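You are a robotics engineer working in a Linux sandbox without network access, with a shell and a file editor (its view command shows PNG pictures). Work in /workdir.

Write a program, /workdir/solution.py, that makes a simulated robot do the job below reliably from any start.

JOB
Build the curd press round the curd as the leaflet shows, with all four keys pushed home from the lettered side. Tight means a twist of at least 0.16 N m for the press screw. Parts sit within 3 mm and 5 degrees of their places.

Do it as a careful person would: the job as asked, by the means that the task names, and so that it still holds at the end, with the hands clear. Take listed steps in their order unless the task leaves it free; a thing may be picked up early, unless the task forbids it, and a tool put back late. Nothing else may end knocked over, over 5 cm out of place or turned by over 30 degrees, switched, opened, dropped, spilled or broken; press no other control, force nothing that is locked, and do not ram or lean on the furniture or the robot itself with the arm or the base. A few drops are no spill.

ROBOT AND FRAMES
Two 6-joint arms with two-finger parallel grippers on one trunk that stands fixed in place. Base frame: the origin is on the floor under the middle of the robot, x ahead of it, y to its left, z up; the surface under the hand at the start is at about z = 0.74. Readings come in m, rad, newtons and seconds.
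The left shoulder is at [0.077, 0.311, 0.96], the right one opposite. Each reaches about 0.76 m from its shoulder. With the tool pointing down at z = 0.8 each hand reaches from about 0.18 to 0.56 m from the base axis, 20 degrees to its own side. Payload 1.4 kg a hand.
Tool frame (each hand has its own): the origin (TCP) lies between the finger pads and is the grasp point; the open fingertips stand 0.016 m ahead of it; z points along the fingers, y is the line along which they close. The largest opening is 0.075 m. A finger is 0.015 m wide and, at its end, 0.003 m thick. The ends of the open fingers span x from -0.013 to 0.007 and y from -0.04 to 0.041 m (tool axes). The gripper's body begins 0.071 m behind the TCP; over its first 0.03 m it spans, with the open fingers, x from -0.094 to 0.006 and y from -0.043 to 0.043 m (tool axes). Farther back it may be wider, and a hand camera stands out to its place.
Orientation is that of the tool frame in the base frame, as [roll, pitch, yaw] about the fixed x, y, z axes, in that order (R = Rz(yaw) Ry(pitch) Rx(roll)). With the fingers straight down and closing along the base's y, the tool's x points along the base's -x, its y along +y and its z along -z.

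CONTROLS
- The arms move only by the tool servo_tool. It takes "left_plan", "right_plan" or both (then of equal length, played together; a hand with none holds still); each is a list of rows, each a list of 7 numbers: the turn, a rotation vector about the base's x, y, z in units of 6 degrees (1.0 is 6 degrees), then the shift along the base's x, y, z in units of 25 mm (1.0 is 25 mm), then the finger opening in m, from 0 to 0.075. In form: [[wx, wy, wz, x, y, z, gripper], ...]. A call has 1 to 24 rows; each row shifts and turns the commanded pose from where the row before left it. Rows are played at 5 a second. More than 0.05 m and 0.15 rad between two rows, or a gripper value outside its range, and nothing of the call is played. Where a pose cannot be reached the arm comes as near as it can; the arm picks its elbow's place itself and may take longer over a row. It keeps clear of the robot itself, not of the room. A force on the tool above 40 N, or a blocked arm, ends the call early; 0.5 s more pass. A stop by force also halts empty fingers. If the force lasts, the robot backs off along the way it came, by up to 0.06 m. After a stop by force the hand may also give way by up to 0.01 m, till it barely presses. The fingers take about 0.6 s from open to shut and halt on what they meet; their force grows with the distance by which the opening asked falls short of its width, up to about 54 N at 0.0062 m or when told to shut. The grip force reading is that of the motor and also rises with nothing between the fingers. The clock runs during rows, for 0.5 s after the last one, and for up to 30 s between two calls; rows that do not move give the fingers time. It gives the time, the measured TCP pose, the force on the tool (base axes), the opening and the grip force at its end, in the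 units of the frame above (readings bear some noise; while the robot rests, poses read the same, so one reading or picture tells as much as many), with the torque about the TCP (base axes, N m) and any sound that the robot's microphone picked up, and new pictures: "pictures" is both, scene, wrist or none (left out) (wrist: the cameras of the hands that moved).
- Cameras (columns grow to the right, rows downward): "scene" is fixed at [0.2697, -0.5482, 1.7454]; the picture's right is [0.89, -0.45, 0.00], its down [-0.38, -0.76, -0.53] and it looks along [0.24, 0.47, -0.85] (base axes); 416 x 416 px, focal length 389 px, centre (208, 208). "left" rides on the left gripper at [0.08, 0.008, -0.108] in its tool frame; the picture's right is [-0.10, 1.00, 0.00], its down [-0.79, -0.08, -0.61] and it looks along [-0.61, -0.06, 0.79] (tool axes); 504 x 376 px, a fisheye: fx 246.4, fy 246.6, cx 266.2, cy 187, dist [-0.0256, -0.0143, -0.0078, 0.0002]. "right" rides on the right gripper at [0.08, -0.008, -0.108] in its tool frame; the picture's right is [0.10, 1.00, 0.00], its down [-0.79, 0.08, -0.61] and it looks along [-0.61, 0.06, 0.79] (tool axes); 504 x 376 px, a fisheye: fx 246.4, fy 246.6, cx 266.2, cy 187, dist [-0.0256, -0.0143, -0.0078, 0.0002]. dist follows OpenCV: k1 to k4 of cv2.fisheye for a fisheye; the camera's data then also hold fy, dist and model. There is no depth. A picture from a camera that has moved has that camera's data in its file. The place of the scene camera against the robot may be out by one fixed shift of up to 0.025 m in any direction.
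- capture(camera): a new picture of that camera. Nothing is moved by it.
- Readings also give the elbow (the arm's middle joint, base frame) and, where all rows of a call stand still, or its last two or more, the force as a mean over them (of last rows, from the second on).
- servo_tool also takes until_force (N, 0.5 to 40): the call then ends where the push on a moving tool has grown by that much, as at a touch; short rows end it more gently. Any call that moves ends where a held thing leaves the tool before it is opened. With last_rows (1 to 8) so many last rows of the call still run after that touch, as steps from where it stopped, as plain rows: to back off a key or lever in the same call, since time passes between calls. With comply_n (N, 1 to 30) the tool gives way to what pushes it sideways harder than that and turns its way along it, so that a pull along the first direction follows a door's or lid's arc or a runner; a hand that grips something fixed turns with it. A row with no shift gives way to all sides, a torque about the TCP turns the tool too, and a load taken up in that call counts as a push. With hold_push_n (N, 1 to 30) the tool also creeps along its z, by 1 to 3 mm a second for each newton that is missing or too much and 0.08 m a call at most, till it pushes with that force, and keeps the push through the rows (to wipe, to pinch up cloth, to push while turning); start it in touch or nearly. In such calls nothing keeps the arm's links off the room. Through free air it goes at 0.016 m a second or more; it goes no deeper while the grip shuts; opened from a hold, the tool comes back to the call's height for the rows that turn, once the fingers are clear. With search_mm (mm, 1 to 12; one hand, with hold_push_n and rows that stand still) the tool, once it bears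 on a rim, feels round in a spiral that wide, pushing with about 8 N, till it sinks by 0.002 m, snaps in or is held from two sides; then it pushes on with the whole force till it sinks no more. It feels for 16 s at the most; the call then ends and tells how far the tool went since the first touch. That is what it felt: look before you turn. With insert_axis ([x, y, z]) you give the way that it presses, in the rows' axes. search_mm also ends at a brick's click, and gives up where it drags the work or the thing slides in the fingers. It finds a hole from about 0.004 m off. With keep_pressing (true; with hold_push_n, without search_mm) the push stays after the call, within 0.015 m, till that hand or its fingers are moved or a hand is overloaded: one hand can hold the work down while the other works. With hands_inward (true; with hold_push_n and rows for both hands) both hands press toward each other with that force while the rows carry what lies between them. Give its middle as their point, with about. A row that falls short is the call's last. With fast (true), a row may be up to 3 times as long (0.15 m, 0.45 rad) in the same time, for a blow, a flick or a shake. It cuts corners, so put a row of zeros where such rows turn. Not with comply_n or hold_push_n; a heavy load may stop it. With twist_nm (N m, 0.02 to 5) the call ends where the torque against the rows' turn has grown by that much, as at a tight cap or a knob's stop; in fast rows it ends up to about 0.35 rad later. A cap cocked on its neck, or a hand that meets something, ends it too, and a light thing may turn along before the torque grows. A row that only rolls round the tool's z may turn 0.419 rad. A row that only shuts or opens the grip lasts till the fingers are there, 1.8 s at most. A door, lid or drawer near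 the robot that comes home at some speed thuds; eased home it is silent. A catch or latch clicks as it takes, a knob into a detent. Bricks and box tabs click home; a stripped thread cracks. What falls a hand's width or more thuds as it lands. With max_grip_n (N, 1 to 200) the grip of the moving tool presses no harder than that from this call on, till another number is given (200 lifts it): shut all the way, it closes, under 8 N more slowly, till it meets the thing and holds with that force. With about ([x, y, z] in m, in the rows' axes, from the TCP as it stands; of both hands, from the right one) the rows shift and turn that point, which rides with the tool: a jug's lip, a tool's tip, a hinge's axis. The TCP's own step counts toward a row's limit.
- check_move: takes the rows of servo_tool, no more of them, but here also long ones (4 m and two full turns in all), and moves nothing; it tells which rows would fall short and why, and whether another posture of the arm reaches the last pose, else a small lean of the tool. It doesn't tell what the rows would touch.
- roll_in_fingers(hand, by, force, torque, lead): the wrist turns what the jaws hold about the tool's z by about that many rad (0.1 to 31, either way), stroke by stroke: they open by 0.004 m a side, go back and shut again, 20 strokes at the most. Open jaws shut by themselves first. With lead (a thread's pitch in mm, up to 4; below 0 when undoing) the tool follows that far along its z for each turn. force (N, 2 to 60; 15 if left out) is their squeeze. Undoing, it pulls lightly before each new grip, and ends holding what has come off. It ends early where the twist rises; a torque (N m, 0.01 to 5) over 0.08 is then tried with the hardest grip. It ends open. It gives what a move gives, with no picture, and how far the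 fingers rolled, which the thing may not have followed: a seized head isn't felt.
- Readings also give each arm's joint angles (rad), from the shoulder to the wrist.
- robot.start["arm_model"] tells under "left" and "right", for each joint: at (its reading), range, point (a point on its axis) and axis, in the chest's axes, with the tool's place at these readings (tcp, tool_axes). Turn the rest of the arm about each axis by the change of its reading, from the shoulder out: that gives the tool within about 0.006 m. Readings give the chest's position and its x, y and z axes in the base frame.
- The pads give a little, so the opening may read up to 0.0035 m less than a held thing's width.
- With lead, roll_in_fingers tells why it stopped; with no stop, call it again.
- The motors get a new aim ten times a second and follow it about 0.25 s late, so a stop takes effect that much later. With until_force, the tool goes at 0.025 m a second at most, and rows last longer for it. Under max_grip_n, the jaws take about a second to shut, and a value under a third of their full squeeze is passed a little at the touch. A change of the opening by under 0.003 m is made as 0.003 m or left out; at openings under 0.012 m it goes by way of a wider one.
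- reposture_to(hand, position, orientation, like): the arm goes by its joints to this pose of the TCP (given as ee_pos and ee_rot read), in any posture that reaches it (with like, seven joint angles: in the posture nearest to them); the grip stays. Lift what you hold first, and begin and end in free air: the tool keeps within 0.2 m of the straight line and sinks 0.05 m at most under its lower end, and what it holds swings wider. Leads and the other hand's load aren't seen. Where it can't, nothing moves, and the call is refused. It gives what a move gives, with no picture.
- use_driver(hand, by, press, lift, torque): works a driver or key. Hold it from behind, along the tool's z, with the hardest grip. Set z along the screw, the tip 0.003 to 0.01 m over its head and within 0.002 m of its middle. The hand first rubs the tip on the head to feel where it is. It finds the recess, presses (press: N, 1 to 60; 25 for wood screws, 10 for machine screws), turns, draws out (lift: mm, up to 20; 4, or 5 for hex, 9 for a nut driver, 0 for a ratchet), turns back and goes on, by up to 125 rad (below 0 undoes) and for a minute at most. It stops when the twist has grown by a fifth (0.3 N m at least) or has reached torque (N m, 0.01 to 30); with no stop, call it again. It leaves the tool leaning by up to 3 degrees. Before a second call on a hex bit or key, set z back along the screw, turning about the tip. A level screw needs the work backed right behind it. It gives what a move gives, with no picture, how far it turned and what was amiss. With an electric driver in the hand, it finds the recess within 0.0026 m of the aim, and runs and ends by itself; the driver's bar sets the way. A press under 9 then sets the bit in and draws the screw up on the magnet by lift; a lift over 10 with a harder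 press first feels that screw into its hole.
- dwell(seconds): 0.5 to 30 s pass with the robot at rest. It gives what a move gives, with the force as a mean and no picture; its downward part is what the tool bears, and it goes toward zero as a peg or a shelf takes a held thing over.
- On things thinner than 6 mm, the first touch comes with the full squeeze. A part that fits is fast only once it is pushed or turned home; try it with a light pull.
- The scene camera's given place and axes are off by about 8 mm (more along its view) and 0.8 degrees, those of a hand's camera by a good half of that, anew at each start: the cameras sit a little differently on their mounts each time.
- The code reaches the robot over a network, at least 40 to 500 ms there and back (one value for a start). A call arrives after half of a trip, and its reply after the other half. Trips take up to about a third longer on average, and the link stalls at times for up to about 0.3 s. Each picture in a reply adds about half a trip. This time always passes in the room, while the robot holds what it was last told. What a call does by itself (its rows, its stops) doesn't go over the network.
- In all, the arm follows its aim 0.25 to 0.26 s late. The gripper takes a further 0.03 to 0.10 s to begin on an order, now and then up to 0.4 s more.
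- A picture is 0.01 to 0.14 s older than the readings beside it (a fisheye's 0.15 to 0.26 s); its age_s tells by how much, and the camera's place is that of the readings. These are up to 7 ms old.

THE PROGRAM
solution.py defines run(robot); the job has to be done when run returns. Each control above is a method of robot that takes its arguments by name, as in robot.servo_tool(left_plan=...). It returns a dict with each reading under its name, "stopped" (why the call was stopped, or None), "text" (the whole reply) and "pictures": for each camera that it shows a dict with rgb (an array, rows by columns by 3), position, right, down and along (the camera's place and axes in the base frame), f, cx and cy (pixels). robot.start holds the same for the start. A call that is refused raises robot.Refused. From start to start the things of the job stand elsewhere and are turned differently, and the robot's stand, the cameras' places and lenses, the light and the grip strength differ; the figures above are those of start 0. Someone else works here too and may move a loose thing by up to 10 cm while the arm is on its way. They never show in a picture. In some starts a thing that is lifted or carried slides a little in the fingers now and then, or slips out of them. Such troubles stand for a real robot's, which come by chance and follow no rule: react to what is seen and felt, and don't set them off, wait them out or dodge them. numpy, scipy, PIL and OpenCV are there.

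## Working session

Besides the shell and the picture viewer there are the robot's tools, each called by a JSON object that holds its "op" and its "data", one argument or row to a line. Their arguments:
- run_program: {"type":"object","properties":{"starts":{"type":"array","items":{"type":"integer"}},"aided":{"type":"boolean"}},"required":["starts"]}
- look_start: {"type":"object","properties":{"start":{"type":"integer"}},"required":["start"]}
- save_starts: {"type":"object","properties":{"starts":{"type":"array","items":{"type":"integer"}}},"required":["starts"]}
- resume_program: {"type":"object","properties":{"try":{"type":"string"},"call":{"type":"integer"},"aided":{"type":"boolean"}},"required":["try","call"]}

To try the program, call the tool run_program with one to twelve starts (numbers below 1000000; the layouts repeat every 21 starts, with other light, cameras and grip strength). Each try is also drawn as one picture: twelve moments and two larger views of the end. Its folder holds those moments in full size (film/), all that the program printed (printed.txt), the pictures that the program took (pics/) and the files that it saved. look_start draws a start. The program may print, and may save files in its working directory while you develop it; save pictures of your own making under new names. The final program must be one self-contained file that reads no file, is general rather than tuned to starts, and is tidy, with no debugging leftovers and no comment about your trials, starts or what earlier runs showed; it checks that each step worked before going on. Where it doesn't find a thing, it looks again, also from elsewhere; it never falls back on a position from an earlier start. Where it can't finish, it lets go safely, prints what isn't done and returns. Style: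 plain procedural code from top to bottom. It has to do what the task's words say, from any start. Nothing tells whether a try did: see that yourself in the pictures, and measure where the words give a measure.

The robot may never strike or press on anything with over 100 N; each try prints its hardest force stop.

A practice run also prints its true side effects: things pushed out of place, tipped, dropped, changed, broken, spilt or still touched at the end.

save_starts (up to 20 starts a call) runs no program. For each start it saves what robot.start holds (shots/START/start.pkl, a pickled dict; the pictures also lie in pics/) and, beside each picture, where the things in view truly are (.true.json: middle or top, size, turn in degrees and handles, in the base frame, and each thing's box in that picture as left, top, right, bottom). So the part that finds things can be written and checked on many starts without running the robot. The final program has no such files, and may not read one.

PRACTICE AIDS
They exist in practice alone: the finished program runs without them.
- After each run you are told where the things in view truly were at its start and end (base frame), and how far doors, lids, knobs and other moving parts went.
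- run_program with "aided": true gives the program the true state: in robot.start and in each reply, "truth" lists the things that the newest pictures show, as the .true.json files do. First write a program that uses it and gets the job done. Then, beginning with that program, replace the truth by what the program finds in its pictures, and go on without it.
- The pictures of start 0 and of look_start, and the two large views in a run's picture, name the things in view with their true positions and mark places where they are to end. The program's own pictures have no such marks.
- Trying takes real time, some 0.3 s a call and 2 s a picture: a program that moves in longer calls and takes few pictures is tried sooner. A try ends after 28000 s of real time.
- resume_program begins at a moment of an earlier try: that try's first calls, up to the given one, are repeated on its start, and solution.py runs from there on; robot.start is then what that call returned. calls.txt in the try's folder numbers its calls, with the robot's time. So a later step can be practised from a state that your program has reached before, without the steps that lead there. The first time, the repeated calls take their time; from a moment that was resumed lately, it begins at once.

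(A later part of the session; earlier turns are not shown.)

```bash
cd /workdir; cat src/i_grasp.py; cat dev/hook.py
```

```text
# ---------------------------------------------------------------- choosing a grasp

PAD_POINT = 10 * MM
OPENING_ROOM = 9 * MM


def pinches(points, axes, width, leans=range(-48, 49, 6), skews=(0,), top=1000, cost=0.0):
    """Tool poses in a part's frame that close along the axes at the points (x, y, z in mm, and a cost), at many leans.

    A skewed tool comes at the part askew, and the part rights itself between the closing fingers.
    """
    axis, point, flip, lean, skew = map(np.array, zip(*itertools.product(axes, points, BOTH, leans, skews)))
    closing, down = axis * flip[:, None], np.where(np.abs(axis[:, 2:]) > 0.9, Y, -Z)
    R = np.stack([np.cross(closing, down), closing, down], -1) @ ry(lean * DEG)
    tool, gripped = (frame(point[:, :3] * MM, axes) @ frame(-PAD_POINT * Z) for axes in (R @ rx(skew * DEG), R))
    bite = top - (carry(tool, [[0, s * width * MM / 2, 16 * MM] for s in BOTH])[..., 2] / MM).max(1)
    cost = cost + point[:, 3] + np.abs(skew) / 15 + np.maximum(8 - bite, 0) / 8
    return tuple(column[bite > 3] for column in (tool, gripped, np.full(len(R), width * MM), cost))


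def grasp_table(*groups):
    tool, gripped, width, cost = map(np.concatenate, zip(*groups))
    return SimpleNamespace(tool=tool, gripped=gripped, width=width, cost=cost)


def some_of(table, rows):
    return SimpleNamespace(**{name: column[rows] for name, column in vars(table).items()})


def unhindered(form, table):
    """Those of the grasps with which a part stays clear of the gripper's body."""
    body = gripper_balls(WIDE)
    body = body[body[:, 2] < -60 * MM]
    return some_of(table, clearance(carry(table.tool, body[:, :3]), body[:, 3], [(form, np.eye(4))], floor=-1) > 3 * MM)


ALL_ROUND = rz(np.arange(12) * np.pi / 12) @ Y
SKEWS = range(-24, 25, 6)
STEEP = range(-78, 79, 6)
KEY_GRASPS = grasp_table(pinches([(0, y, z, abs(y + 11) / 20 + (z - 2) / 10) for y in (-11, -15, -19) for z in (2, 4, 6)], [X], 16, STEEP))
GRASPS = {
    "base": grasp_table(pinches([(x, 0, -4, abs(x) / 15) for x in (0, -12, 12)], [Y], 60.4, skews=(0, -8, 8))),
    "plate": grasp_table(pinches([(x, 0, z, abs(x) / 40) for x in (0, -15, 15, -30, 30) for z in (12, 13)], [Y], 57, skews=SKEWS, top=12)),
    "curd": grasp_table(pinches([(x, 0, z, abs(x) / 12 + (z - 20) / 20) for x in (0, -8, 8) for z in (20, 28)], [Y], 54, skews=SKEWS, top=40)),
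    "side board": grasp_table(pinches([(x, 0, z, abs(x) / 50 + abs(z - 68) / 30) for x in (0, -25, 25) for z in (64, 68, 70, 72)], [Y], 14, skews=SKEWS, top=74)),
    "end board": grasp_table(pinches([(0, y, z, abs(y) / 25 + abs(z - 56) / 30) for y in (0, -12, 12) for z in (52, 56, 58, 60)], [X], 10, skews=SKEWS, top=62)),
    "follower": grasp_table(pinches([(0, 0, 22, 0), (0, 0, 26, 0.3)], ALL_ROUND, 32)),
    "pad": grasp_table(pinches([(0, 0, z, (z - 15) / 6) for z in (15, 17, 19)], ALL_ROUND, 18, STEEP),
                       pinches([(0, 4, z, 0.3) for z in (9.5, 13)], [X], 18, STEEP), pinches([(0, y, 9.5, 0.5) for y in (2, 4.5)], [Z], 19, range(108, 253, 6))),
    "upright": unhindered(UPRIGHT, grasp_table(pinches([(0, 0, z, abs(z - 100) / 100) for z in (70, 85, 100, 115, 125)], [Y], 26, range(-90, 91, 3)))),
    "long key": KEY_GRASPS,
    "short key": KEY_GRASPS,
    "beam": grasp_table(pinches([(x, 0, z, abs(x) / 50 + (z - 11) / 40) for x in (0, -20, 20, -40, 40) for z in (11, 15, 19)], [Y], 40, skews=SKEWS, top=22)),
    "screw": grasp_table(pinches([(0, 0, 57, 0)], [Y], 14), pinches([(0, 0, 55, 0)], [X], 56, STEEP, cost=0.2),
                         pinches([(0, y, 18, 1) for y in (-3, 3)], [X], 14.2, [*range(-126, -53, 9), *range(54, 127, 9)]))}


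def opening_for(width):
    return min(width + OPENING_ROOM, WIDE)


def rate_poses(arm, T, width, solids, rated):
    """Lower the marks in rated by how cramped the arm is with the tool at T; minus infinity where it cannot be there."""
    live = np.isfinite(rated)
    marks = np.full(rated.shape, -np.inf)
    for size in np.unique(width):
        some = live & (width == size)
        q = posture(arm, T[some])
        free = leeway(q)
        room = np.full(len(q), -1.0)
        room[free > 0.03] = arm_room(arm, q[free > 0.03], opening_for(size), solids)
        marks[some] = np.where(room > -1 * MM, -np.maximum(5 * np.maximum(0.2 - free, 0), np.maximum(1 - room / (5 * MM), 0) ** 2), -np.inf)
    return np.minimum(rated, marks)


def ways_out(T):
    """Three directions in which the hand may leave a pose: backward, slanting and upward."""
    return np.array([unit(-T[..., :3, 2] * (1 - share) + Z * share) for share in (0, 0.5, 1)])


def rate_visit(arm, T, width, solids, rated):
    """Rate tool poses that the open hand has to get to or leave, for each of its ways out."""
    rated = rate_poses(arm, T, width, solids, rated)
    marks = np.array([rated - 0.02 * i for i in range(3)])
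    for (i, way), distance in itertools.product(enumerate(ways_out(T)), (15 * MM, 45 * MM)):
        marks[i] = rate_poses(arm, shifted(T, way * distance), width, solids, marks[i])
    return marks


def rate_pick(arm, table, T, solids, way=Z):
    """Marks for taking a thing that lies at T with each grasp, and drawing it out along way."""
    tools = T @ table.tool
    marks = rate_poses(arm, shifted(tools, 25 * MM * way), table.width, [], np.where(tools[..., 2, 2] < -0.3, 0.0, -np.inf))
    return rate_visit(arm, tools, table.width, solids, marks) - table.cost / 2 - 0.3 * (1 + tools[..., 2, 2])


def rate_place(arm, table, T, before, solids):
    """Marks for bringing a thing by way of the poses before to T with each grasp, and leaving it there."""
    tools = T @ table.gripped
    marks = np.zeros(tools.shape[:-2])
    for U in (*before, T):
        marks = rate_poses(arm, U @ table.gripped, table.width - OPENING_ROOM, solids, marks)
    return rate_visit(arm, tools, table.width, solids, marks) - table.cost / 2 - 0.3 * (1 + tools[..., 2, 2])


def seat_for(thing, on, place, R, way=-Z, depth=5, lead=(0, 0, 0), slant=(0, 0, 0), shoves=(), rest=0, cost=0.0):
    """A place (mm) for a part on another (None: the room): how it is turned, and the way and depth that it goes in.

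    With a lead, the part is offered that far aside and slanted by so many degrees, so that one corner, its toe,
    goes in first; the shoves (N), one after the other, take the toe into the seat's corner.
    With a rest, the hand lets go so many mm short of the place and then pokes the part home.
    """
    local, aside = frame((np.array(place) - rest * way) * MM, R), np.array(lead) * MM
    corners = carry(local, corners_of(thing.form.boxes).reshape(-1, 3))
    front = corners[corners @ way > (corners @ way).max() - 0.5 * MM]
    middle, half = (front.max(0) + front.min(0)) / 2, np.ptp(front, axis=0) / 2
    return Node(on=on, local=local, way=way, depth=(depth - rest) * MM, rest=rest * MM, cost=cost, aside=aside,
                slant=np.sign(aside) * slant * DEG, shoves=[-np.sign(aside) * shove for shove in shoves],
                toe=carry(inv(local), middle - np.sign(aside) * half), foot=carry(inv(local), middle), sole=carry(inv(local), front))


def moved_seat(seat, by):
    """The seat as if it lay elsewhere; its mouth moves only sideways."""
    return Node(**{**vars(seat), "local": shifted(seat.local, by), "depth": seat.depth + by @ seat.way})


def seat_pose(seat):
    return pose_of(seat.on) @ seat.local


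def seat_way(seat):
    return pose_of(seat.on)[:3, :3] @ seat.way


def entry_pose(seat, deep, aside=0.0, slanted=0.0):
    """The pose of a part whose toe has gone deep past the seat's mouth, with shares of the seat's lead and slant."""
    local = pivot(carry(seat.local, seat.toe), np.cross(seat.way, seat.slant * slanted)) @ seat.local
    return pose_of(seat.on) @ shifted(local, seat.way * (deep - seat.depth) + seat.aside * aside)


def misfit(thing, seat):
    """How far a part is short of its seat, how far beside its line, and how much it is turned from it."""
    T, home, way = pose_of(thing), seat_pose(seat), seat_way(seat)
    off = carry(home, seat.foot) - carry(T, seat.foot)
    angle = np.arccos(min(1.0, abs(T[:3, 2] @ home[:3, 2]))) if thing.name in ("pad", "screw") else norm(gap(T, home)[:3])
    return off @ way, norm(off - way * (off @ way)), angle


def sunk(thing, seat, point):
    """How far a point of a part's sole has gone past the mouth of its seat."""
    return seat.depth - (carry(seat_pose(seat), point) - carry(pose_of(thing), point)) @ seat_way(seat)


def engaged(thing, seat):
    """Whether a part is already some way into a seat."""
    short, beside, angle = misfit(thing, seat)
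    return seat.on is not None and short < seat.depth - 6 * MM and beside < 3 * MM and angle < 8 * DEG


def rate_seat(arm, thing, table, seat, solids):
    before = [pose_of(thing)] if engaged(thing, seat) else [entry_pose(seat, -15 * MM, 1, 1), entry_pose(seat, 0, 1, 1), entry_pose(seat, seat.depth / 2)]
    return rate_place(arm, table, seat_pose(seat), before, solids).max(0) - seat.cost


def free_spots(thing, solids):
    """Poses in which a thing could be put down on the level, clear of everything else. The stubby pad may be let go aslant."""
    form, rng, count = thing.form, np.random.default_rng(thing.takes), 3000
    rests = np.array([R for R, _, _ in thing.kind.rests if form is not SCREW or R is not FLAT])
    R = rz(rng.uniform(0, 2 * np.pi, count)) @ rests[rng.integers(len(rests), size=count)]
    R = turn(rng.uniform(-1, 1, (count, 3)) * 15 * DEG * (form is PAD)) @ R
    middles = rng.uniform([0.34, -0.48, 0], [0.58, 0.48, 0], (count, 3))
    middles[::3, :2] = carry(thing.origin, middle_of(form))[:2] + rng.normal(0, 30 * MM, (count // 3, 2))
    spots = frame(middles, R) @ frame(-middle_of(form))
    points = carry(spots, form.points[::max(1, len(form.points) // 60)])
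    heights = np.array([ground((points + 6 * MM * way).reshape(-1, 3)).reshape(points.shape[:2]) for way in (X, -X, Y, -Y)])
    level = (np.ptp(heights, axis=(0, 2)) == 0) & (points[..., 0].min(1) > 0.29) & (np.abs(points[..., 1]).max(1) < 0.56)
    lifts = (heights[0, :, :1] - points[..., 2].min(1, keepdims=True)) * Z
    clear = clearance(points + lifts[:, None] + 14 * MM * Z, 0, solids) > 12 * MM
    return shifted(spots, lifts)[level & clear]


def rate_stopovers(thing, spots, seats, solids):
    """For each spot, the mark of the best way on from there to one of the seats, if need be by way of a spot that is much like it."""
    table, marks = GRASPS[thing.name], np.full(len(spots), -6.0)
    if thing.form is PAD:
        spots = np.array([pad_at_rest(T) for T in spots])
    for arm in job.arms if seats else ():
        place = np.max([rate_seat(arm, thing, table, seat, solids) for seat in seats], 0)
        rows = best_rows(place)
        marks = np.maximum(marks, (rate_pick(arm, some_of(table, rows), spots[:, None], solids).max(0) + place[rows]).max(1, initial=-np.inf))
    return np.maximum(marks, (marks - 2 - np.linalg.norm(spots[:, None] - spots, axis=(2, 3))).max(1))


def plan_move(thing, seats):
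    """The best arm and grasp to take a thing to one of the seats; else to a stopover or a free spot, to take it anew there."""
    solids, options = obstacles(thing), [(-np.inf, None, 0, None)]
    if thing.parent in job.arms:
        arms, picks = [thing.parent], [np.zeros(1)]
        table = grasp_table((inv(thing.local)[None], inv(thing.local)[None], [thing.parent.grip_width], [0.0]))
        options.append((-20, thing.parent, 0, seat_for(thing, None, thing.origin[:3, 3] / MM, thing.origin[:3, :3])))
    else:
        arms, table = job.arms, GRASPS[thing.name]
        thing.origin, thing.awkward, thing.takes = pose_of(thing), False, thing.takes + 1
        picks = [rate_pick(arm, table, pose_of(thing), solids, -seat_way(thing.seat) if thing.seat else Z).max(0) for arm in arms]
    detours = [(seat, rate_stopovers(thing, seat_pose(seat)[None], seats, solids)[0] - 0.7) for seat in thing.stopovers if not engaged(thing, seat)]
    for (arm, pick), (seat, onward) in itertools.product(zip(arms, picks), [] if thing.awkward else [(seat, 0) for seat in seats] + detours):
        rows = np.flatnonzero(np.isfinite(pick))
        if len(rows):
            marks = pick[rows] + rate_seat(arm, thing, some_of(table, rows), seat, solids) + onward
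            options.append((marks.max(), arm, rows[marks.argmax()], seat))
    spots = None
    for batch, enough in enumerate((-1.3, -2.2, -3, -4)):
        if max(option[0] for option in options) > enough - min((seat.cost for seat in seats), default=0):
            break
        spots = free_spots(thing, solids) if spots is None else spots
        some = spots[120 * batch:120 * batch + 120]
        onward = rate_stopovers(thing, some, seats, solids) if len(some) else some
        for arm, pick in zip(arms, picks):
            rows = best_rows(pick)
            if len(rows) and len(some):
                marks = rate_place(arm, some_of(table, rows), some[:, None], [shifted(some[:, None], 20 * MM * Z)], solids).max(0)
                marks += pick[rows] + onward[:, None] - 0.5
                k, i = np.unravel_index(marks.argmax(), marks.shape)
                options.append((marks[k, i], arm, rows[i], seat_for(thing, None, some[k, :3, 3] / MM, some[k, :3, :3])))
    mark, arm, row, seat = max(options, key=lambda option: option[0])
    if arm is None:
        lose(thing, f"no hand can take the {thing.name} to its place")
    return SimpleNamespace(mark=mark, arm=arm, grasp=some_of(table, [row]), seat=seat)


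def best_rows(marks, count=30):
    """The best few grasps, and a spread of the others that are possible."""
    order = np.argsort(-marks)[:np.isfinite(marks).sum()]
    return np.unique(np.r_[order[:count // 2], order[:len(order) // 2 + 1:max(1, len(order) // count)]])


FINGERTIPS = np.array([(x, s * y, z) for x, y, z in ((-6.3, 1.5, 14.2), (7.5, 2, 16.3), (8, 6.3, -12.7), (-41, 2, -26)) for s in BOTH]) * MM
KEY_END = -22 * MM * Y


def plan_poke(key, seat):
    """The arm, and its tool's pose when the key is home, for pushing the key with shut fingertips while the camera sees it from the side."""
    way, end = seat_way(seat), carry(seat_pose(seat), KEY_END)
    swing, lean, roll = np.array(list(itertools.product(range(-45, 46, 15), range(15, 66, 10), range(-180, 180, 15)))).T
    R = aim(np.arctan2(way[1], way[0]) / DEG + swing, lean, roll)
    shares = np.exp((way @ R) @ FINGERTIPS.T / (1.5 * MM))
    tips = shares @ FINGERTIPS / shares.sum(1, keepdims=True)
    tools, options = frame(end, R) @ frame(-tips), []
    for arm in job.arms:
        marks = np.where(tips[:, 2] > 13.5 * MM, 0.0, -np.inf)
        for back in np.linspace(-4 * MM, misfit(key, seat)[0] + 15 * MM, 3):
            marks = rate_poses(arm, shifted(tools, -back * way), np.full(len(R), -OPENING_ROOM), obstacles(key), marks)
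        marks -= (unit(carry(tools, arm.camera.local[:3, 3]) - end - 25 * MM * way) @ way) ** 2 + 0.3 * (1 - way @ R[:, :, 2].T)
        options.append((marks.max(), arm, tools[marks.argmax()]))
    mark, arm, T = max(options, key=lambda option: option[0])
    if not np.isfinite(mark):
        raise Trouble(f"no hand can push the {key.name} home")
    return arm, T


# ================================================================ DEV HOOK
import os, sys, pickle, time, types, glob, traceback, json
np.set_printoptions(precision=2, suppress=True, linewidth=200)
_m = types.ModuleType('solmod'); _m.Node = Node; Node.__module__ = 'solmod'; sys.modules['solmod'] = _m
D = SimpleNamespace(calls=0, t=0.0, log=open('log.txt', 'w', buffering=1), step=0, skip=0, t0=time.time(), start=int(os.getcwd().split('start')[-1]), notes=[])
D.cfg = json.load(open('/workdir/dev/cfg.json'))
os.makedirs('v', exist_ok=True); TRIES = D.cfg.get('tries', 10)
_STATIC = {**{('kind', n): k for n, k in KINDS.items()}, **{('form', n): k.form for n, k in KINDS.items()}}
def say(*a): print_(f'{D.calls:4d} {D.t:6.1f}', *a, file=D.log)
print_ = print
def print(*a):
    say('PRINT', *a)
    if 'not finished' in str(a[0]): print_(f'[{D.calls}]', *a)
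class _P(pickle.Pickler):
    def persistent_id(self, o):
        if o is job.robot or isinstance(o, SimpleNamespace) and hasattr(o, 'slopes'): return ('none', '')
        for k, v in _STATIC.items():
            if o is v: return k
class _U(pickle.Unpickler):
    def persistent_load(self, k): return _STATIC.get(tuple(k))
def checkpoint(tag):
    say('CHECKPOINT', tag)
    with open(f'ck_{D.calls:04d}.pkl', 'wb') as f: _P(f).dump((D.t, D.calls, D.step, vars(job)))
class _R:
    def __init__(s, r): s.r = r; s.start = r.start; s.Refused = r.Refused
    def __getattr__(s, n):
        def f(**k):
            D.calls += 1
            r = getattr(s.r, n)(**k); D.t = r.get('time', D.t); D.last = r
            if r.get('stopped'): say('STOPPED', r['stopped'])
            for line in r.get('text', '').split('\n'):
                if 'sound' in line or 'heard' in line or 'short' in line or 'note' in line: say('TEXT', line)
            if n == 'capture': D.pic = r['pictures'][k['camera']]
            return r
        return f
_begin, _survey, _install, _parts, _lettered, _follow, _track, _look, _bear, _put, _take, _plan, _find, _setf, _run, _sits, _poke, _isin, _tighten, _roll, _insert = (
    begin, survey, install, parts, find_lettered_side, follow, track, look, bear, put, take, plan_move, find, set_fingers, run, sits, poke, is_in, tighten, roll, insert)
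_NAMES = {'base': 'press base', 'plate': 'drain plate', 'curd': 'curd block', 'side board': 'grooved board', 'follower': 'press follower', 'pad': 'thrust pad',
          'upright': 'press upright', 'beam': 'press beam', 'screw': 'press screw'}
D.truth = {}; D.thing = None
def _wanted(step):
    todo = D.cfg.get('steps', {}).get(str(D.start), D.cfg.get('default'))
    if todo is None or step == 1: return True
    if step > max(todo): raise Trouble('dev stop')
    return step in todo
def begin(robot):
    _begin(_R(robot)); job.memo = {}
    if robot.start['time'] > 0:
        best = None
        for f in sorted(glob.glob(f'/workdir/runs/{D.cfg["from"]}_start{D.start}/ck_*.pkl')):
            c = _U(open(f, 'rb')).load()
            e = abs(c[0] - robot.start['time']) / 5 + 20 * (np.abs(c[3]['arms'][0].read - job.arms[0].read).max() + np.abs(c[3]['arms'][1].read - job.arms[1].read).max())
            if best is None or e < least: best, least, which = c, e, f
        say('resume from', which, least, robot.start['time'], best[0])
        r = job.robot; D.t, D.calls, D.skip, state = best
        vars(job).update(state); job.robot = r; take_readings(robot.start); say('RESUMED')
        for t in job.things: vars(t).setdefault('awkward', False); vars(t).setdefault('origin', pose_of(t) if is_known(t) else None)
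def survey():
    if not D.skip: _survey()
def parts(name):
    if name not in job.memo: job.memo[name] = _parts(name)
    return job.memo[name]
def find_lettered_side():
    if D.step >= D.skip:
        _lettered(); say('LETTERED yaw', round(yaw_of(job.base.local) / DEG))
    return True
def install(thing, seats):
    D.step += 1
    if D.step < D.skip or not _wanted(D.step): return
    say('=====', D.step, thing.name); checkpoint('install'); t = D.t; D.thing = thing
    try: _install(thing, seats)
    finally: D.notes.append(f'{thing.name[:2]}{D.t - t:.0f}')
def put(arm, seat):
    checkpoint('put'); D.seat = seat; _put(arm, seat)
def poke(key):
    checkpoint('poke'); D.seat = moved_seat(key.seat, key.seat.way * key.seat.rest); _poke(key)
def plan_move(thing, seats):
    P = _plan(thing, seats); T = pose_of(thing) @ P.grasp.tool[0]
    say('plan', thing.name, P.arm.name, round(P.mark, 2), 'direct' if P.seat in seats else 'staging', 'pt', carry(P.grasp.gripped[0], PAD_POINT * Z) / MM,
        'lean', round(np.arccos(-T[2, 2]) / DEG), 'skew', round(norm(gap(P.grasp.tool[0], P.grasp.gripped[0])[:3]) / DEG), 'seat', (seat_pose(P.seat)[:3, 3] / MM).round())
    return P
def follow(arm, path, pace=1.0):
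    try: _follow(arm, path, pace)
    finally:
        e = gap(tool_at(arm, path[-1]), tool_at(arm, arm.q))
        say('move', arm.name[0], 'at', pose_of(arm)[:3, 3].round(3) * 1000, 'len', round(norm(gap(*tool_at(arm, path[[0, -1]]))[3:]) / MM), 'err', (e[3:] / MM).round(1), 'w', round(arm.width / MM, 1))
def set_fingers(arm, opening, **o):
    q = arm.q; _setf(arm, opening, **o); say('fingers', arm.name[0], round(opening / MM, 1), '->', round(arm.width / MM, 1), 'F', D.last[arm.name + '_gripper_force'], 'moved', (gap(tool_at(arm, q), pose_of(arm))[3:] / MM).round(1))
def rel(thing, seat):
    e = gap(seat_pose(seat) @ frame(seat.foot), pose_of(thing) @ frame(seat.foot)); R = pose_of(seat.on)[:3, :3].T
    return f'foot {(R @ e[3:] / MM).round(1)} rot {(R @ e[:3] / DEG).round(1)}'
def bear(arm, point, *stages):
    thing = arm.held; _bear(arm, point, *stages); seat = D.seat
    toe = pose_of(seat.on)[:3, :3].T @ (carry(pose_of(thing), seat.toe) - carry(seat_pose(seat), seat.toe)) / MM
    say(' ', sys._getframe(1).f_code.co_name, len(stages), rel(thing, seat), f'toe {toe.round(1)}' * bool(point is seat.toe), 'F', (pose_of(seat.on)[:3, :3].T @ (stages[-1][1] * np.ones(3))).round(1))
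def sits(thing, seat):
    b = rel(thing, seat); D.ag = []; r = _sits(thing, seat); say('fits', r, b, np.round(D.ag, 2), '->', rel(thing, seat)); return r
_agree = agreement
def agreement(thing, T):
    r = _agree(thing, T); D.ag.append(r); return r
def is_in(thing, seat):
    r = _isin(thing, seat); say('is_in', r, rel(thing, seat)); return r
def track(view, thing):
    T = inv(pose_of(view.camera)) @ pose_of(thing); f = sighting(view, thing); r = _track(view, thing)
    view.pose = pose_of(view.camera); e = gap(view.pose @ T @ frame(middle_of(thing.form)), pose_of(thing) @ frame(middle_of(thing.form)))
    if thing is D.thing or thing is job.base or (f.length > 60 and (not r or norm(e[3:]) > 1.5 * MM)):
        D.seen.append(f'{thing.name[:6]}{"" if r else "!"} {f.score:.2f}/{f.length:.0f}/{f.strain:.0f} d{norm(e[3:]) / MM:.1f},{norm(e[:3]) / DEG:.1f}')
    return r
def draw(view, name):
    view.pose = pose_of(view.camera); im = cv2.resize(view.rgb, None, fx=2, fy=2, interpolation=cv2.INTER_CUBIC)
    for t in known_things():
        p, _, _ = outline(view, t.form, pose_of(t), in_the_way(t, view))
        for u, v in ((pixels(view, carry(inv(view.pose) @ pose_of(t), p)) + .5) * 2).astype(int):
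            im[v, u] = (255, 0, 255) if t.parent in job.arms else (0, 255, 255)
    cv2.imwrite(f'v/{D.calls:04d}{name}.jpg', im[:620, :, ::-1], [cv2.IMWRITE_JPEG_QUALITY, 92, cv2.IMWRITE_JPEG_SAMPLING_FACTOR, cv2.IMWRITE_JPEG_SAMPLING_FACTOR_444])
def _truth_line(thing):
    L = D.last.get('truth') or []
    for t in L:
        if t['name'] == 'press base': D.tbase = t
    if thing is None or not is_known(thing) or not hasattr(D, 'tbase') or not is_known(job.base): return ''
    B = pose_of(job.base); mid = carry(pose_of(thing), middle_of(thing.form))
    ts = [t for t in L if t['name'] == _NAMES.get(thing.name, thing.name)]
    if not ts: return 'T?'
    t = min(ts, key=lambda t: norm(np.array(t['centre']) - mid))
    if thing is job.base or norm(mid - B[:3, 3]) > 0.22: return f'T d{((np.array(t["centre"]) - mid) / MM).round()} tilt {t["tilt"]} yaw {t["yaw"]}'
    true = (B[:3, :3].T @ (np.array(t['centre']) - D.tbase['centre'])) / MM - [0, 0, 22.5]
    return f'T {true.round(1)} est {(carry(inv(B), mid) / MM).round(1)} tilt {t["tilt"]} yaw {t["yaw"] - D.tbase["yaw"]}'
def look(arm, *things):
    D.seen = []
    if D.cfg.get('states'):
        with open(f'v/{D.calls + 1:04d}.pkl', 'wb') as f: _P(f).dump((D.t, D.calls, D.step, vars(job)))
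    r = _look(arm, *things); say('look', arm.name[0], ' | '.join(D.seen), _truth_line(D.thing) if 'truth' in D.last else ''); draw(arm.view, arm.name[0])
    if arm.held is not None: say('   in hand', (arm.held.local[:3, 3] / MM).round(1), (turn_of(arm.held.local[:3, :3] @ D.__dict__.get('R0', np.eye(3)).T) / DEG).round(1))
    return r
def take(arm, thing, grasp):
    D.R0 = inv(grasp.gripped[0])[:3, :3]; _take(arm, thing, grasp)
def find(thing, views, region, least=0.37, count=6):
    r = _find(thing, views, region, least, count); say('find', thing.name, r, round(thing.mark, 2), r and (carry(pose_of(thing), middle_of(thing.form)) / MM).round()); return r
def run(robot):
    try: _run(robot)
    except Exception:
        say(traceback.format_exc()); print_(traceback.format_exc()[-600:])
    print_(' '.join(D.notes), f'calls {D.calls} t {D.t:.0f} real {time.time() - D.t0:.0f}')
TIGHT = D.cfg.get('tight', TIGHT); STROKES = D.cfg.get('strokes', STROKES)
def tighten(screw):
    if D.step == 18 and D.cfg.get('tight'): return True
    D.step = 18; _wanted(D.step); say('=====', D.step, 'tighten'); checkpoint('tighten'); D.thing = screw; return _tighten(screw)
def roll(arm, screw, R, end):
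    a = roll_of(arm, R); _roll(arm, screw, R, end); L = D.last
    say('roll', round(a / DEG), round(end / DEG), round(roll_of(arm, R) / DEG, 1), 'w', round(arm.width / MM, 1), 'g', L[arm.name + '_gripper_force'], 'ft', L[arm.name + '_ft_torque'], L[arm.name + '_contact_force'], 'h', round(over_pad(screw) / MM, 1))
    D.n = getattr(D, 'n', 0) + (arm.twist > 0.13)
    if D.cfg.get('tight') and D.n > 40: raise Trouble('dev stop')
    if D.cfg.get('tight') and arm.twist > 0.13 and end > a: look(other_arm(arm), job.base); say('   truth', [(t['name'][-5:], t['centre'], t['yaw']) for t in D.last.get('truth', []) if t['name'] in ('press base', 'press screw', 'thrust pad', 'press follower', 'press beam')])
```

```bash
cd /workdir; cat dev/lg.sh dev/at.sh; for r in runs/021_start*; do echo "$r: $(grep -c . $r/log.txt) $(awk '/===== 6/,/===== 8/' $r/log.txt | grep -E 'PRINT|=====' | cut -c1-90 | sed 's/ PRINT Trying again://; s/  */ /g' | tr '\n' '|')"; done
```

```text
#!/bin/bash
# lg.sh run step [maxlines] [pattern]
sed -n "/===== $2 /,\$p" /workdir/runs/$1/log.txt | awk 'NR>1 && /=====/{exit} {print}' | grep -E "${4:-look|fits|PRINT|enter|is_in|rest_in|plan|STOP|push|poke|fingers|find}" | sed -E 's/^ *([0-9]+) +[0-9.]+ +/\1 /; s/  +/ /g; s/\[ /[/g; s/ \]/]/g' | cut -c1-185 | head -${3:-60}
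#!/bin/bash
# at.sh run from to [pattern]
awk -v a=$2 -v b=$3 '$1>=a && $1<=b' /workdir/runs/$1/log.txt | grep -E "${4:-.}" | grep -vE "CHECK|in hand" | sed -E 's/^ *([0-9]+) +[0-9.]+ +/\1 /; s/  +/ /g; s/\[ /[/g; s/ \]/]/g' | cut -c1-${W:-175}
runs/021_start10: 838  165 362.2 ===== 6 end board| 199 436.7 ===== 7 end board| 230 497.7 ===== 8 follower|
runs/021_start12: 437  187 396.7 ===== 6 end board| 218 463.4 ===== 7 end board| 250 531.0 ===== 8 follower|
runs/021_start13: 564  167 400.2 ===== 6 end board| 217 526.4 ===== 7 end board| 269 658.3 the end board has not stayed in its place| 322 789.7 the end board did not go in| 366 900.1 the end board has not stayed in its place| 407 990.8 the end board has not stayed in its place| 425 1037.4 PRINT The press is not finished: the end board could not be put in its place. |
runs/021_start14: 989  172 408.2 ===== 6 end board| 202 476.4 ===== 7 end board| 234 546.8 ===== 8 follower|
runs/021_start15: 944  163 325.9 ===== 6 end board| 197 397.1 ===== 7 end board| 246 499.6 the end board has not stayed in its place| 278 561.2 the end board has not stayed in its place| 332 677.5 the end board has not stayed in its place| 336 688.5 the end board lies otherwise than was thought| 354 723.6 ===== 8 follower|
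runs/021_start16: 36 
runs/021_start17: 893  157 362.8 ===== 6 end board| 193 442.1 ===== 7 end board| 227 515.3 ===== 8 follower|
runs/021_start18: 793  153 305.7 ===== 6 end board| 156 317.0 the end board is not where it was| 202 410.1 ===== 7 end board| 206 425.6 the end board lies otherwise than was thought| 277 588.6 the end board has not stayed in its place| 311 668.8 ===== 8 follower|
runs/021_start19: 966  181 332.9 ===== 6 end board| 215 402.6 ===== 7 end board| 246 457.1 ===== 8 follower|
runs/021_start2: 957  138 270.4 ===== 6 end board| 173 335.2 the end board has not stayed in its place| 190 364.8 ===== 7 end board| 238 471.7 ===== 8 follower|
runs/021_start8: 1043  138 322.0 ===== 6 end board| 197 449.9 the end board did not go in| 239 544.5 ===== 7 end board| 270 620.5 the end board has not stayed in its place| 303 694.6 the end board has not stayed in its place| 322 739.9 the end board has not stayed in its place| 340 783.3 ===== 8 follower|
runs/021_start9: 998  154 311.0 ===== 6 end board| 175 360.3 the left arm cannot reach far enough| 224 457.2 ===== 7 end board| 259 534.5 the end board has not stayed in its place| 323 682.1 ===== 8 follower|
```

```bash
cd /workdir; W=190 dev/at.sh 021_start13 217 270 'look|fits|PRINT|enter|is_in|rest_in|plan|STOP|push|fingers'; echo; W=190 dev/at.sh 021_start15 197 247 'look|fits|PRINT|enter|is_in|rest_in|plan|STOP|push|fingers'
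```

```text
217 look r base 0.84/960/1 d0.1,0.0 | end bo 0.75/79/3 d1.6,0.5 T [49.3 0.4 31.7] est [49.2 1.1 32.1] tilt 0 yaw -90.0
217 fits True foot [-1. 1.5 1.1] rot [0.8 0.3 -0.2] [] -> foot [-0.1 0. 0.1] rot [-0.3 -0.2 -0.5]
217 plan end board left -0.24 direct pt [0. 0. 60.] lean 12 skew 0 seat [373. 14. 786.]
219 look l end bo 0.75/246/4 d1.3,1.4 T d[-2. -2. 0.] tilt 0 yaw -90.0
221 look l end bo 0.71/271/14 d0.7,0.8 T d[-2. -2. 1.] tilt 0 yaw -90.0
224 fingers l 0.0 -> 9.0 F 54.7 moved [-0.2 -0.4 -0.1]
226 look l end bo 0.59/180/2 d1.4,1.3 T d[-2. -2. 3.] tilt 1 yaw -90.0
226 plan end board left -0.05 direct pt [-0.19 1.14 60.52] lean 12 skew 0 seat [373. 14. 786.]
230 look l base 0.89/719/1 d0.5,0.1 | end bo 0.70/182/1 d0.4,0.1 T [-49.5 1.9 117.3] est [-48.5 2.6 116.3] tilt 12 yaw -89.0
231 look r base 0.85/707/0 d0.4,0.1 | end bo 0.84/253/3 d1.3,0.5 T [-49.5 1.9 117.3] est [-48.6 2.5 117.4] tilt 12 yaw -89.0
233 look l base 0.89/751/2 d0.5,0.1 | end bo 0.64/183/1 d0.1,0.3 T [-46. 0.7 102.3] est [-45.9 0.5 102.7] tilt 12 yaw -89.0
234 look r base 0.86/718/1 d0.6,0.1 | end bo 0.80/249/1 d0.3,0.3 T [-47. 0.4 102.3] est [-45.9 0.6 103.] tilt 12 yaw -89.0
235 enter 1 foot [0.6 -3.4 62.] rot [-5. 10. 0.] toe [0.2 -3.5 58.1] F [0. 0. 0.]
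236 enter 2 foot [-0. -6.8 59.7] rot [-5.8 10.3 -0.2] toe [-0.3 -7. 55.3] F [1.3 0. -1.]
237 enter 2 foot [3.5 -4.4 59.1] rot [-5.9 -0.2 0.2] toe [3.4 -4.6 55.5] F [0. 0.4 -1.]
238 enter 2 foot [3.7 -8.7 61.2] rot [-2.2 -0.5 0.2] F [0. -0. -1.5]
239 push 1 foot [3.3 -8.8 61.2] rot [-2.1 -0.4 0.1] F [0. 0. 0.]
240 push 7 foot [4.3 -8.5 62.2] rot [-1.9 -0.4 -0.4] F [0. -0. -1.5]
241 rest_in 2 foot [0.6 -2.7 61.2] rot [-0.7 0.6 -0.] F [0. -0. -1.]
242 look l base 0.89/726/1 d0.5,0.1 | end bo 0.55/155/1 d0.5,0.6 T [-51.3 -2.7 92.3] est [-50.6 -2.9 92.4] tilt 2 yaw -90.0
243 look r base 0.85/710/0 d0.2,0.0 | end bo 0.78/220/2 d0.7,0.3 T [-50.3 -2.5 92.3] est [-50.7 -2.7 93.] tilt 2 yaw -90.0
243 is_in False foot [-1. -3.1 62.] rot [-0.9 0.7 -0.5]
246 look l base 0.88/761/2 d0.5,0.1 | end bo! 0.42/76/0 d0.0,0.0 | end bo 0.58/179/2 d2.3,5.7 T [-44.3 -2. 98.3] est [-43.6 -3.3 100.] tilt 12 yaw -89.0
247 look r base 0.85/736/1 d0.5,0.1 | end bo 0.73/250/52 d1.9,7.0 T [-44.3 -1.9 98.3] est [-43.4 -1.4 99.6] tilt 12 yaw -89.0
249 look l base 0.88/761/2 d0.3,0.1 | end bo! 0.43/77/0 d0.0,0.0 | end bo 0.67/200/3 d2.8,3.5 T [-44.8 -0. 98.3] est [-44.7 -1.7 102.5] tilt 14 yaw -88.0
250 look r base 0.85/713/0 d0.1,0.0 | end bo 0.79/279/28 d2.7,3.2 T [-44.8 -0. 98.3] est [-44.8 -0.2 100.3] tilt 14 yaw -88.0
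251 enter 1 foot [-0.6 -3. 62.1] rot [-4.9 9.9 0.] toe [-1. -3.2 58.2] F [0. 0. 0.]
252 enter 2 foot [0.9 -4.5 60.5] rot [-5.6 9.5 -0.3] toe [0.8 -4.8 56.3] F [1.3 -0. -1.]
253 enter 2 foot [1.5 4.6 51.8] rot [-4.3 0.1 0.4] toe [1.2 4.6 49.2] F [-0. 0.4 -1.]
254 enter 2 foot [1.2 0.4 46.2] rot [0.1 -0.3 0.1] F [0. -0. -1.5]
255 push 1 foot [1.3 -1.2 45.6] rot [-0.4 -0.5 -0.2] F [0. 0. 0.]
256 push 7 foot [-1.2 2.9 27.8] rot [0.8 0.2 0.1] F [0. -0. -1.5]
257 push 1 foot [-0.3 -1. 22.] rot [-0.4 -0.3 -0.2] F [0. 0. 0.]
258 push 1 foot [0.3 -0.9 19.8] rot [-0.4 -0.2 -0.1] F [0. 0. 0.]
259 push 7 foot [0.1 2. 2.9] rot [0.4 -0. -0.1] F [0. -0. -1.5]
260 push 1 foot [0.1 0.4 3.4] rot [-0.2 -0.1 -0.3] F [0. 0. 0.]
261 push 7 foot [0.6 0.2 3.3] rot [-0.3 -0.3 -0.1] F [0. -0. -1.5]
262 push 7 foot [1.3 0.4 3.3] rot [-0.3 -0.4 0.] F [0. -0. -3.]
263 rest_in 2 foot [0.1 0.3 2.5] rot [-0.2 -0.2 -0.] F [0. -0. -1.]
264 look l base 0.92/825/1 d0.5,0.2 | end bo 0.69/125/4 d1.6,1.3 T [-49.9 0.7 32.3] est [-50.2 1.1 33.1] tilt 1 yaw -90.0
265 look r base 0.85/716/2 d0.3,0.0 | end bo 0.81/71/1 d0.4,0.9 T [-49.9 0.7 32.3] est [-50.3 0.7 33.2] tilt 1 yaw -90.0
265 is_in True foot [-0.3 0.8 2.2] rot [0.2 0.1 0.]
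266 fingers l 19.0 -> 19.2 F 0.1 moved [-0.3 -0.1 0.]
268 look l base 0.92/755/4 d1.4,0.2 | end bo 0.74/225/2 d1.0,1.4 T [-50.9 0.4 31.3] est [-50.3 0.6 34.1] tilt 0 yaw -90.0
269 look r base 0.86/707/0 d0.0,0.0 | end bo 0.65/62/3 d6.9,3.0 T [-50.9 0.4 31.3] est [-51.7 1.1 27.4] tilt 0 yaw -90.0
269 fits False foot [-3.3 0.9 -3.6] rot [-0.3 2.9 -0.8] [0.67 0.69] -> foot [-3.3 0.9 -3.6] rot [-0.3 2.9 -0.8]
269 PRINT Trying again: the end board has not stayed in its place
269 plan end board left -1.53 direct pt [0. 0. 60.] lean 12 skew 6 seat [374. 13. 786.]

197 look r base 0.80/958/0 d0.2,0.0 | end bo 0.80/60/2 d1.5,1.3 T [50.4 1.2 31.5] est [50.1 1.9 31.1] tilt 0 yaw -90.0
197 fits True foot [-0.1 1.7 0.1] rot [-0.3 0.5 -1.2] [] -> foot [-0. -0.2 -0.1] rot [-0.3 0.2 -1.4]
197 plan end board left -0.76 direct pt [0. 0. 60.] lean 14 skew 6 seat [373. 11. 785.]
199 look l end bo 0.81/163/1 d1.1,0.5 T d[-4. 15. 1.] tilt 0 yaw -88.0
201 look l end bo 0.70/259/2 d0.7,0.3 T d[-4. 15. 1.] tilt 0 yaw -88.0
204 fingers l 0.0 -> 9.5 F 50.9 moved [-2.4 0.5 0.5]
206 look l end bo 0.68/169/5 d1.4,1.7 T d[-3. 15. 0.] tilt 3 yaw -87.0
206 plan end board left -0.12 direct pt [0.08 0.18 60.66] lean 13 skew 0 seat [373. 10. 785.]
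210 look l base 0.89/711/1 d0.4,0.2 | end bo 0.75/181/5 d0.2,0.7 T [-46.9 0.7 114.5] est [-47.7 1.6 113.9] tilt 11 yaw -89.0
211 look r base 0.80/744/1 d0.7,0.1 | end bo 0.80/250/8 d1.6,1.0 T [-46.9 0.7 114.5] est [-47.5 1.5 115.4] tilt 11 yaw -89.0
213 look l base 0.90/844/3 d0.6,0.1 | end bo 0.75/183/2 d0.3,0.4 T [-45.9 0.9 101.5] est [-46.9 1.4 101.9] tilt 11 yaw -90.0
214 look r base 0.80/741/1 d0.4,0.1 | end bo 0.76/248/2 d0.5,0.3 T [-45.9 0.9 101.5] est [-46.8 1.4 102.3] tilt 11 yaw -90.0
215 enter 1 foot [-1.5 -3.5 61.5] rot [-5.1 9.9 -0.2] toe [-1.7 -3.7 57.5] F [0. 0. 0.]
216 enter 2 foot [-0.4 -5.7 60.3] rot [-5.5 10.4 -0.3] toe [-0.6 -5.9 56.] F [1.3 0. -1.]
217 enter 2 foot [1.2 -3. 60.2] rot [-5.5 -0.3 0.] toe [1.2 -3.2 56.8] F [0. 0.4 -1.]
218 enter 2 foot [1.5 -6.2 62.9] rot [-1.5 -0.4 -0.2] F [-0. 0. -1.5]
219 push 1 foot [0.5 -7.3 62.8] rot [-1.6 -0.3 -0.2] F [0. 0. 0.]
220 push 7 foot [1. -6.3 62.8] rot [-1.5 -0.6 -0.3] F [-0. 0. -1.5]
221 rest_in 2 foot [-0.4 -1.6 62.2] rot [-0.4 -0.2 0.1] F [0. 0. -1.]
222 look l base 0.90/706/0 d0.1,0.1 | end bo 0.56/162/11 d0.8,2.3 T [-51.2 -2.5 92.5] est [-51.5 -2. 92.1] tilt 1 yaw -91.0
223 look r base 0.79/739/1 d0.4,0.1 | end bo 0.80/219/5 d1.0,1.7 T [-51.2 -2.5 92.5] est [-51.5 -1.3 92.7] tilt 1 yaw -91.0
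223 is_in False foot [-1.3 -1.9 61.7] rot [-1.1 -0.4 -0.2]
226 look l base 0.89/738/1 d0.3,0.1 | end bo 0.69/133/3 d0.8,1.0 T [-43.2 -1.4 100.5] est [-43.7 0.1 100.] tilt 10 yaw -90.0
227 look r base 0.80/726/0 d0.2,0.0 | end bo 0.76/245/2 d0.8,0.3 T [-43.2 -1.4 100.5] est [-43.6 0. 100.8] tilt 10 yaw -90.0
229 look l base 0.88/736/2 d0.4,0.1 | end bo 0.72/133/2 d0.3,0.3 T [-46.1 -2.2 101.5] est [-45.8 -0.8 101.5] tilt 11 yaw -90.0
230 look r base 0.80/741/1 d0.5,0.1 | end bo 0.76/248/1 d0.3,0.2 T [-46.1 -2.2 101.5] est [-45.7 -0.8 101.8] tilt 11 yaw -90.0
231 enter 1 foot [-2.6 -2.8 65.8] rot [-4.7 10.1 0.1] toe [-3. -3. 62.1] F [0. 0. 0.]
232 enter 2 foot [0.2 -3.6 60.4] rot [-4.8 10.1 -0.4] toe [0.2 -3.8 56.6] F [1.3 0. -1.]
233 enter 2 foot [1. 3.6 51.8] rot [-4.3 -0.1 0.2] toe [0.9 3.5 49.2] F [0. 0.4 -1.]
234 enter 2 foot [0.7 3.4 39.9] rot [1. -0. 0.2] F [-0. 0. -1.5]
235 push 1 foot [0.9 0.6 26.9] rot [0.4 -0.1 0.1] F [0. 0. 0.]
236 push 1 foot [1. 1.3 16.8] rot [0.4 -0.5 0.3] F [0. 0. 0.]
237 push 1 foot [1. 0.9 15.2] rot [0.3 -0.6 0.2] F [0. 0. 0.]
238 push 7 foot [1.7 0.5 12.9] rot [-0.5 -0.6 0.2] F [-0. 0. -1.5]
239 push 7 foot [2. -0. 12.5] rot [-0.7 -0.5 0.1] F [-0. 0. -3.]
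240 rest_in 2 foot [0.6 0.8 11.7] rot [-0.4 -0.1 0.1] F [0. 0. -1.]
241 look l base 0.90/787/1 d0.2,0.1 | side b! 0.24/486/1 d0.0,0.0 | side b! 0.22/234/4 d0.0,0.0 | end bo 0.62/99/0 d7.6,2.1 T [-50.3 1.9 42.5] est [-50. 7.1 35.6] tilt 1 yaw -90.0
242 look r base 0.76/741/1 d0.6,0.1 | side b! 0.18/321/6 d0.0,0.0 | side b! 0.39/280/30 d0.0,0.0 | end bo 0.67/75/3 d4.3,2.4 T [-50.3 1.9 42.5] est [-49.9 4.3 38.7] tilt 1 yaw -90.0
242 is_in True foot [0.1 4. 7.7] rot [-0.5 0.1 -0.]
243 fingers l 19.0 -> 18.9 F 0.0 moved [-1.4 0.6 -0.1]
245 look l base 0.90/722/4 d1.9,0.2 | side b! 0.22/420/3 d0.0,0.0 | side b! 0.24/248/3 d0.0,0.0 | end bo 0.71/195/2 d1.1,1.0 T [-50.3 1.9 42.5] est [-49.2 4.7 39.5] tilt 1 yaw -90.0
246 look r base 0.75/719/1 d0.1,0.0 | side b! 0.19/322/8 d0.0,0.0 | side b! 0.50/350/49 d0.0,0.0 | end bo 0.72/130/2 d0.8,0.2 T [-50.3 1.9 42.5] est [-49.3 4.4 38.8] tilt 1 yaw -90.0
246 fits False foot [0.9 4.1 7.8] rot [-0.5 -0.3 -0.7] [0.55 0.68] -> foot [0.9 4.1 7.8] rot [-0.5 -0.3 -0.7]
246 PRINT Trying again: the end board has not stayed in its place
246 plan end board left -0.3 direct pt [0. 0. 60.] lean 13 skew 0 seat [373. 10. 785.]
```

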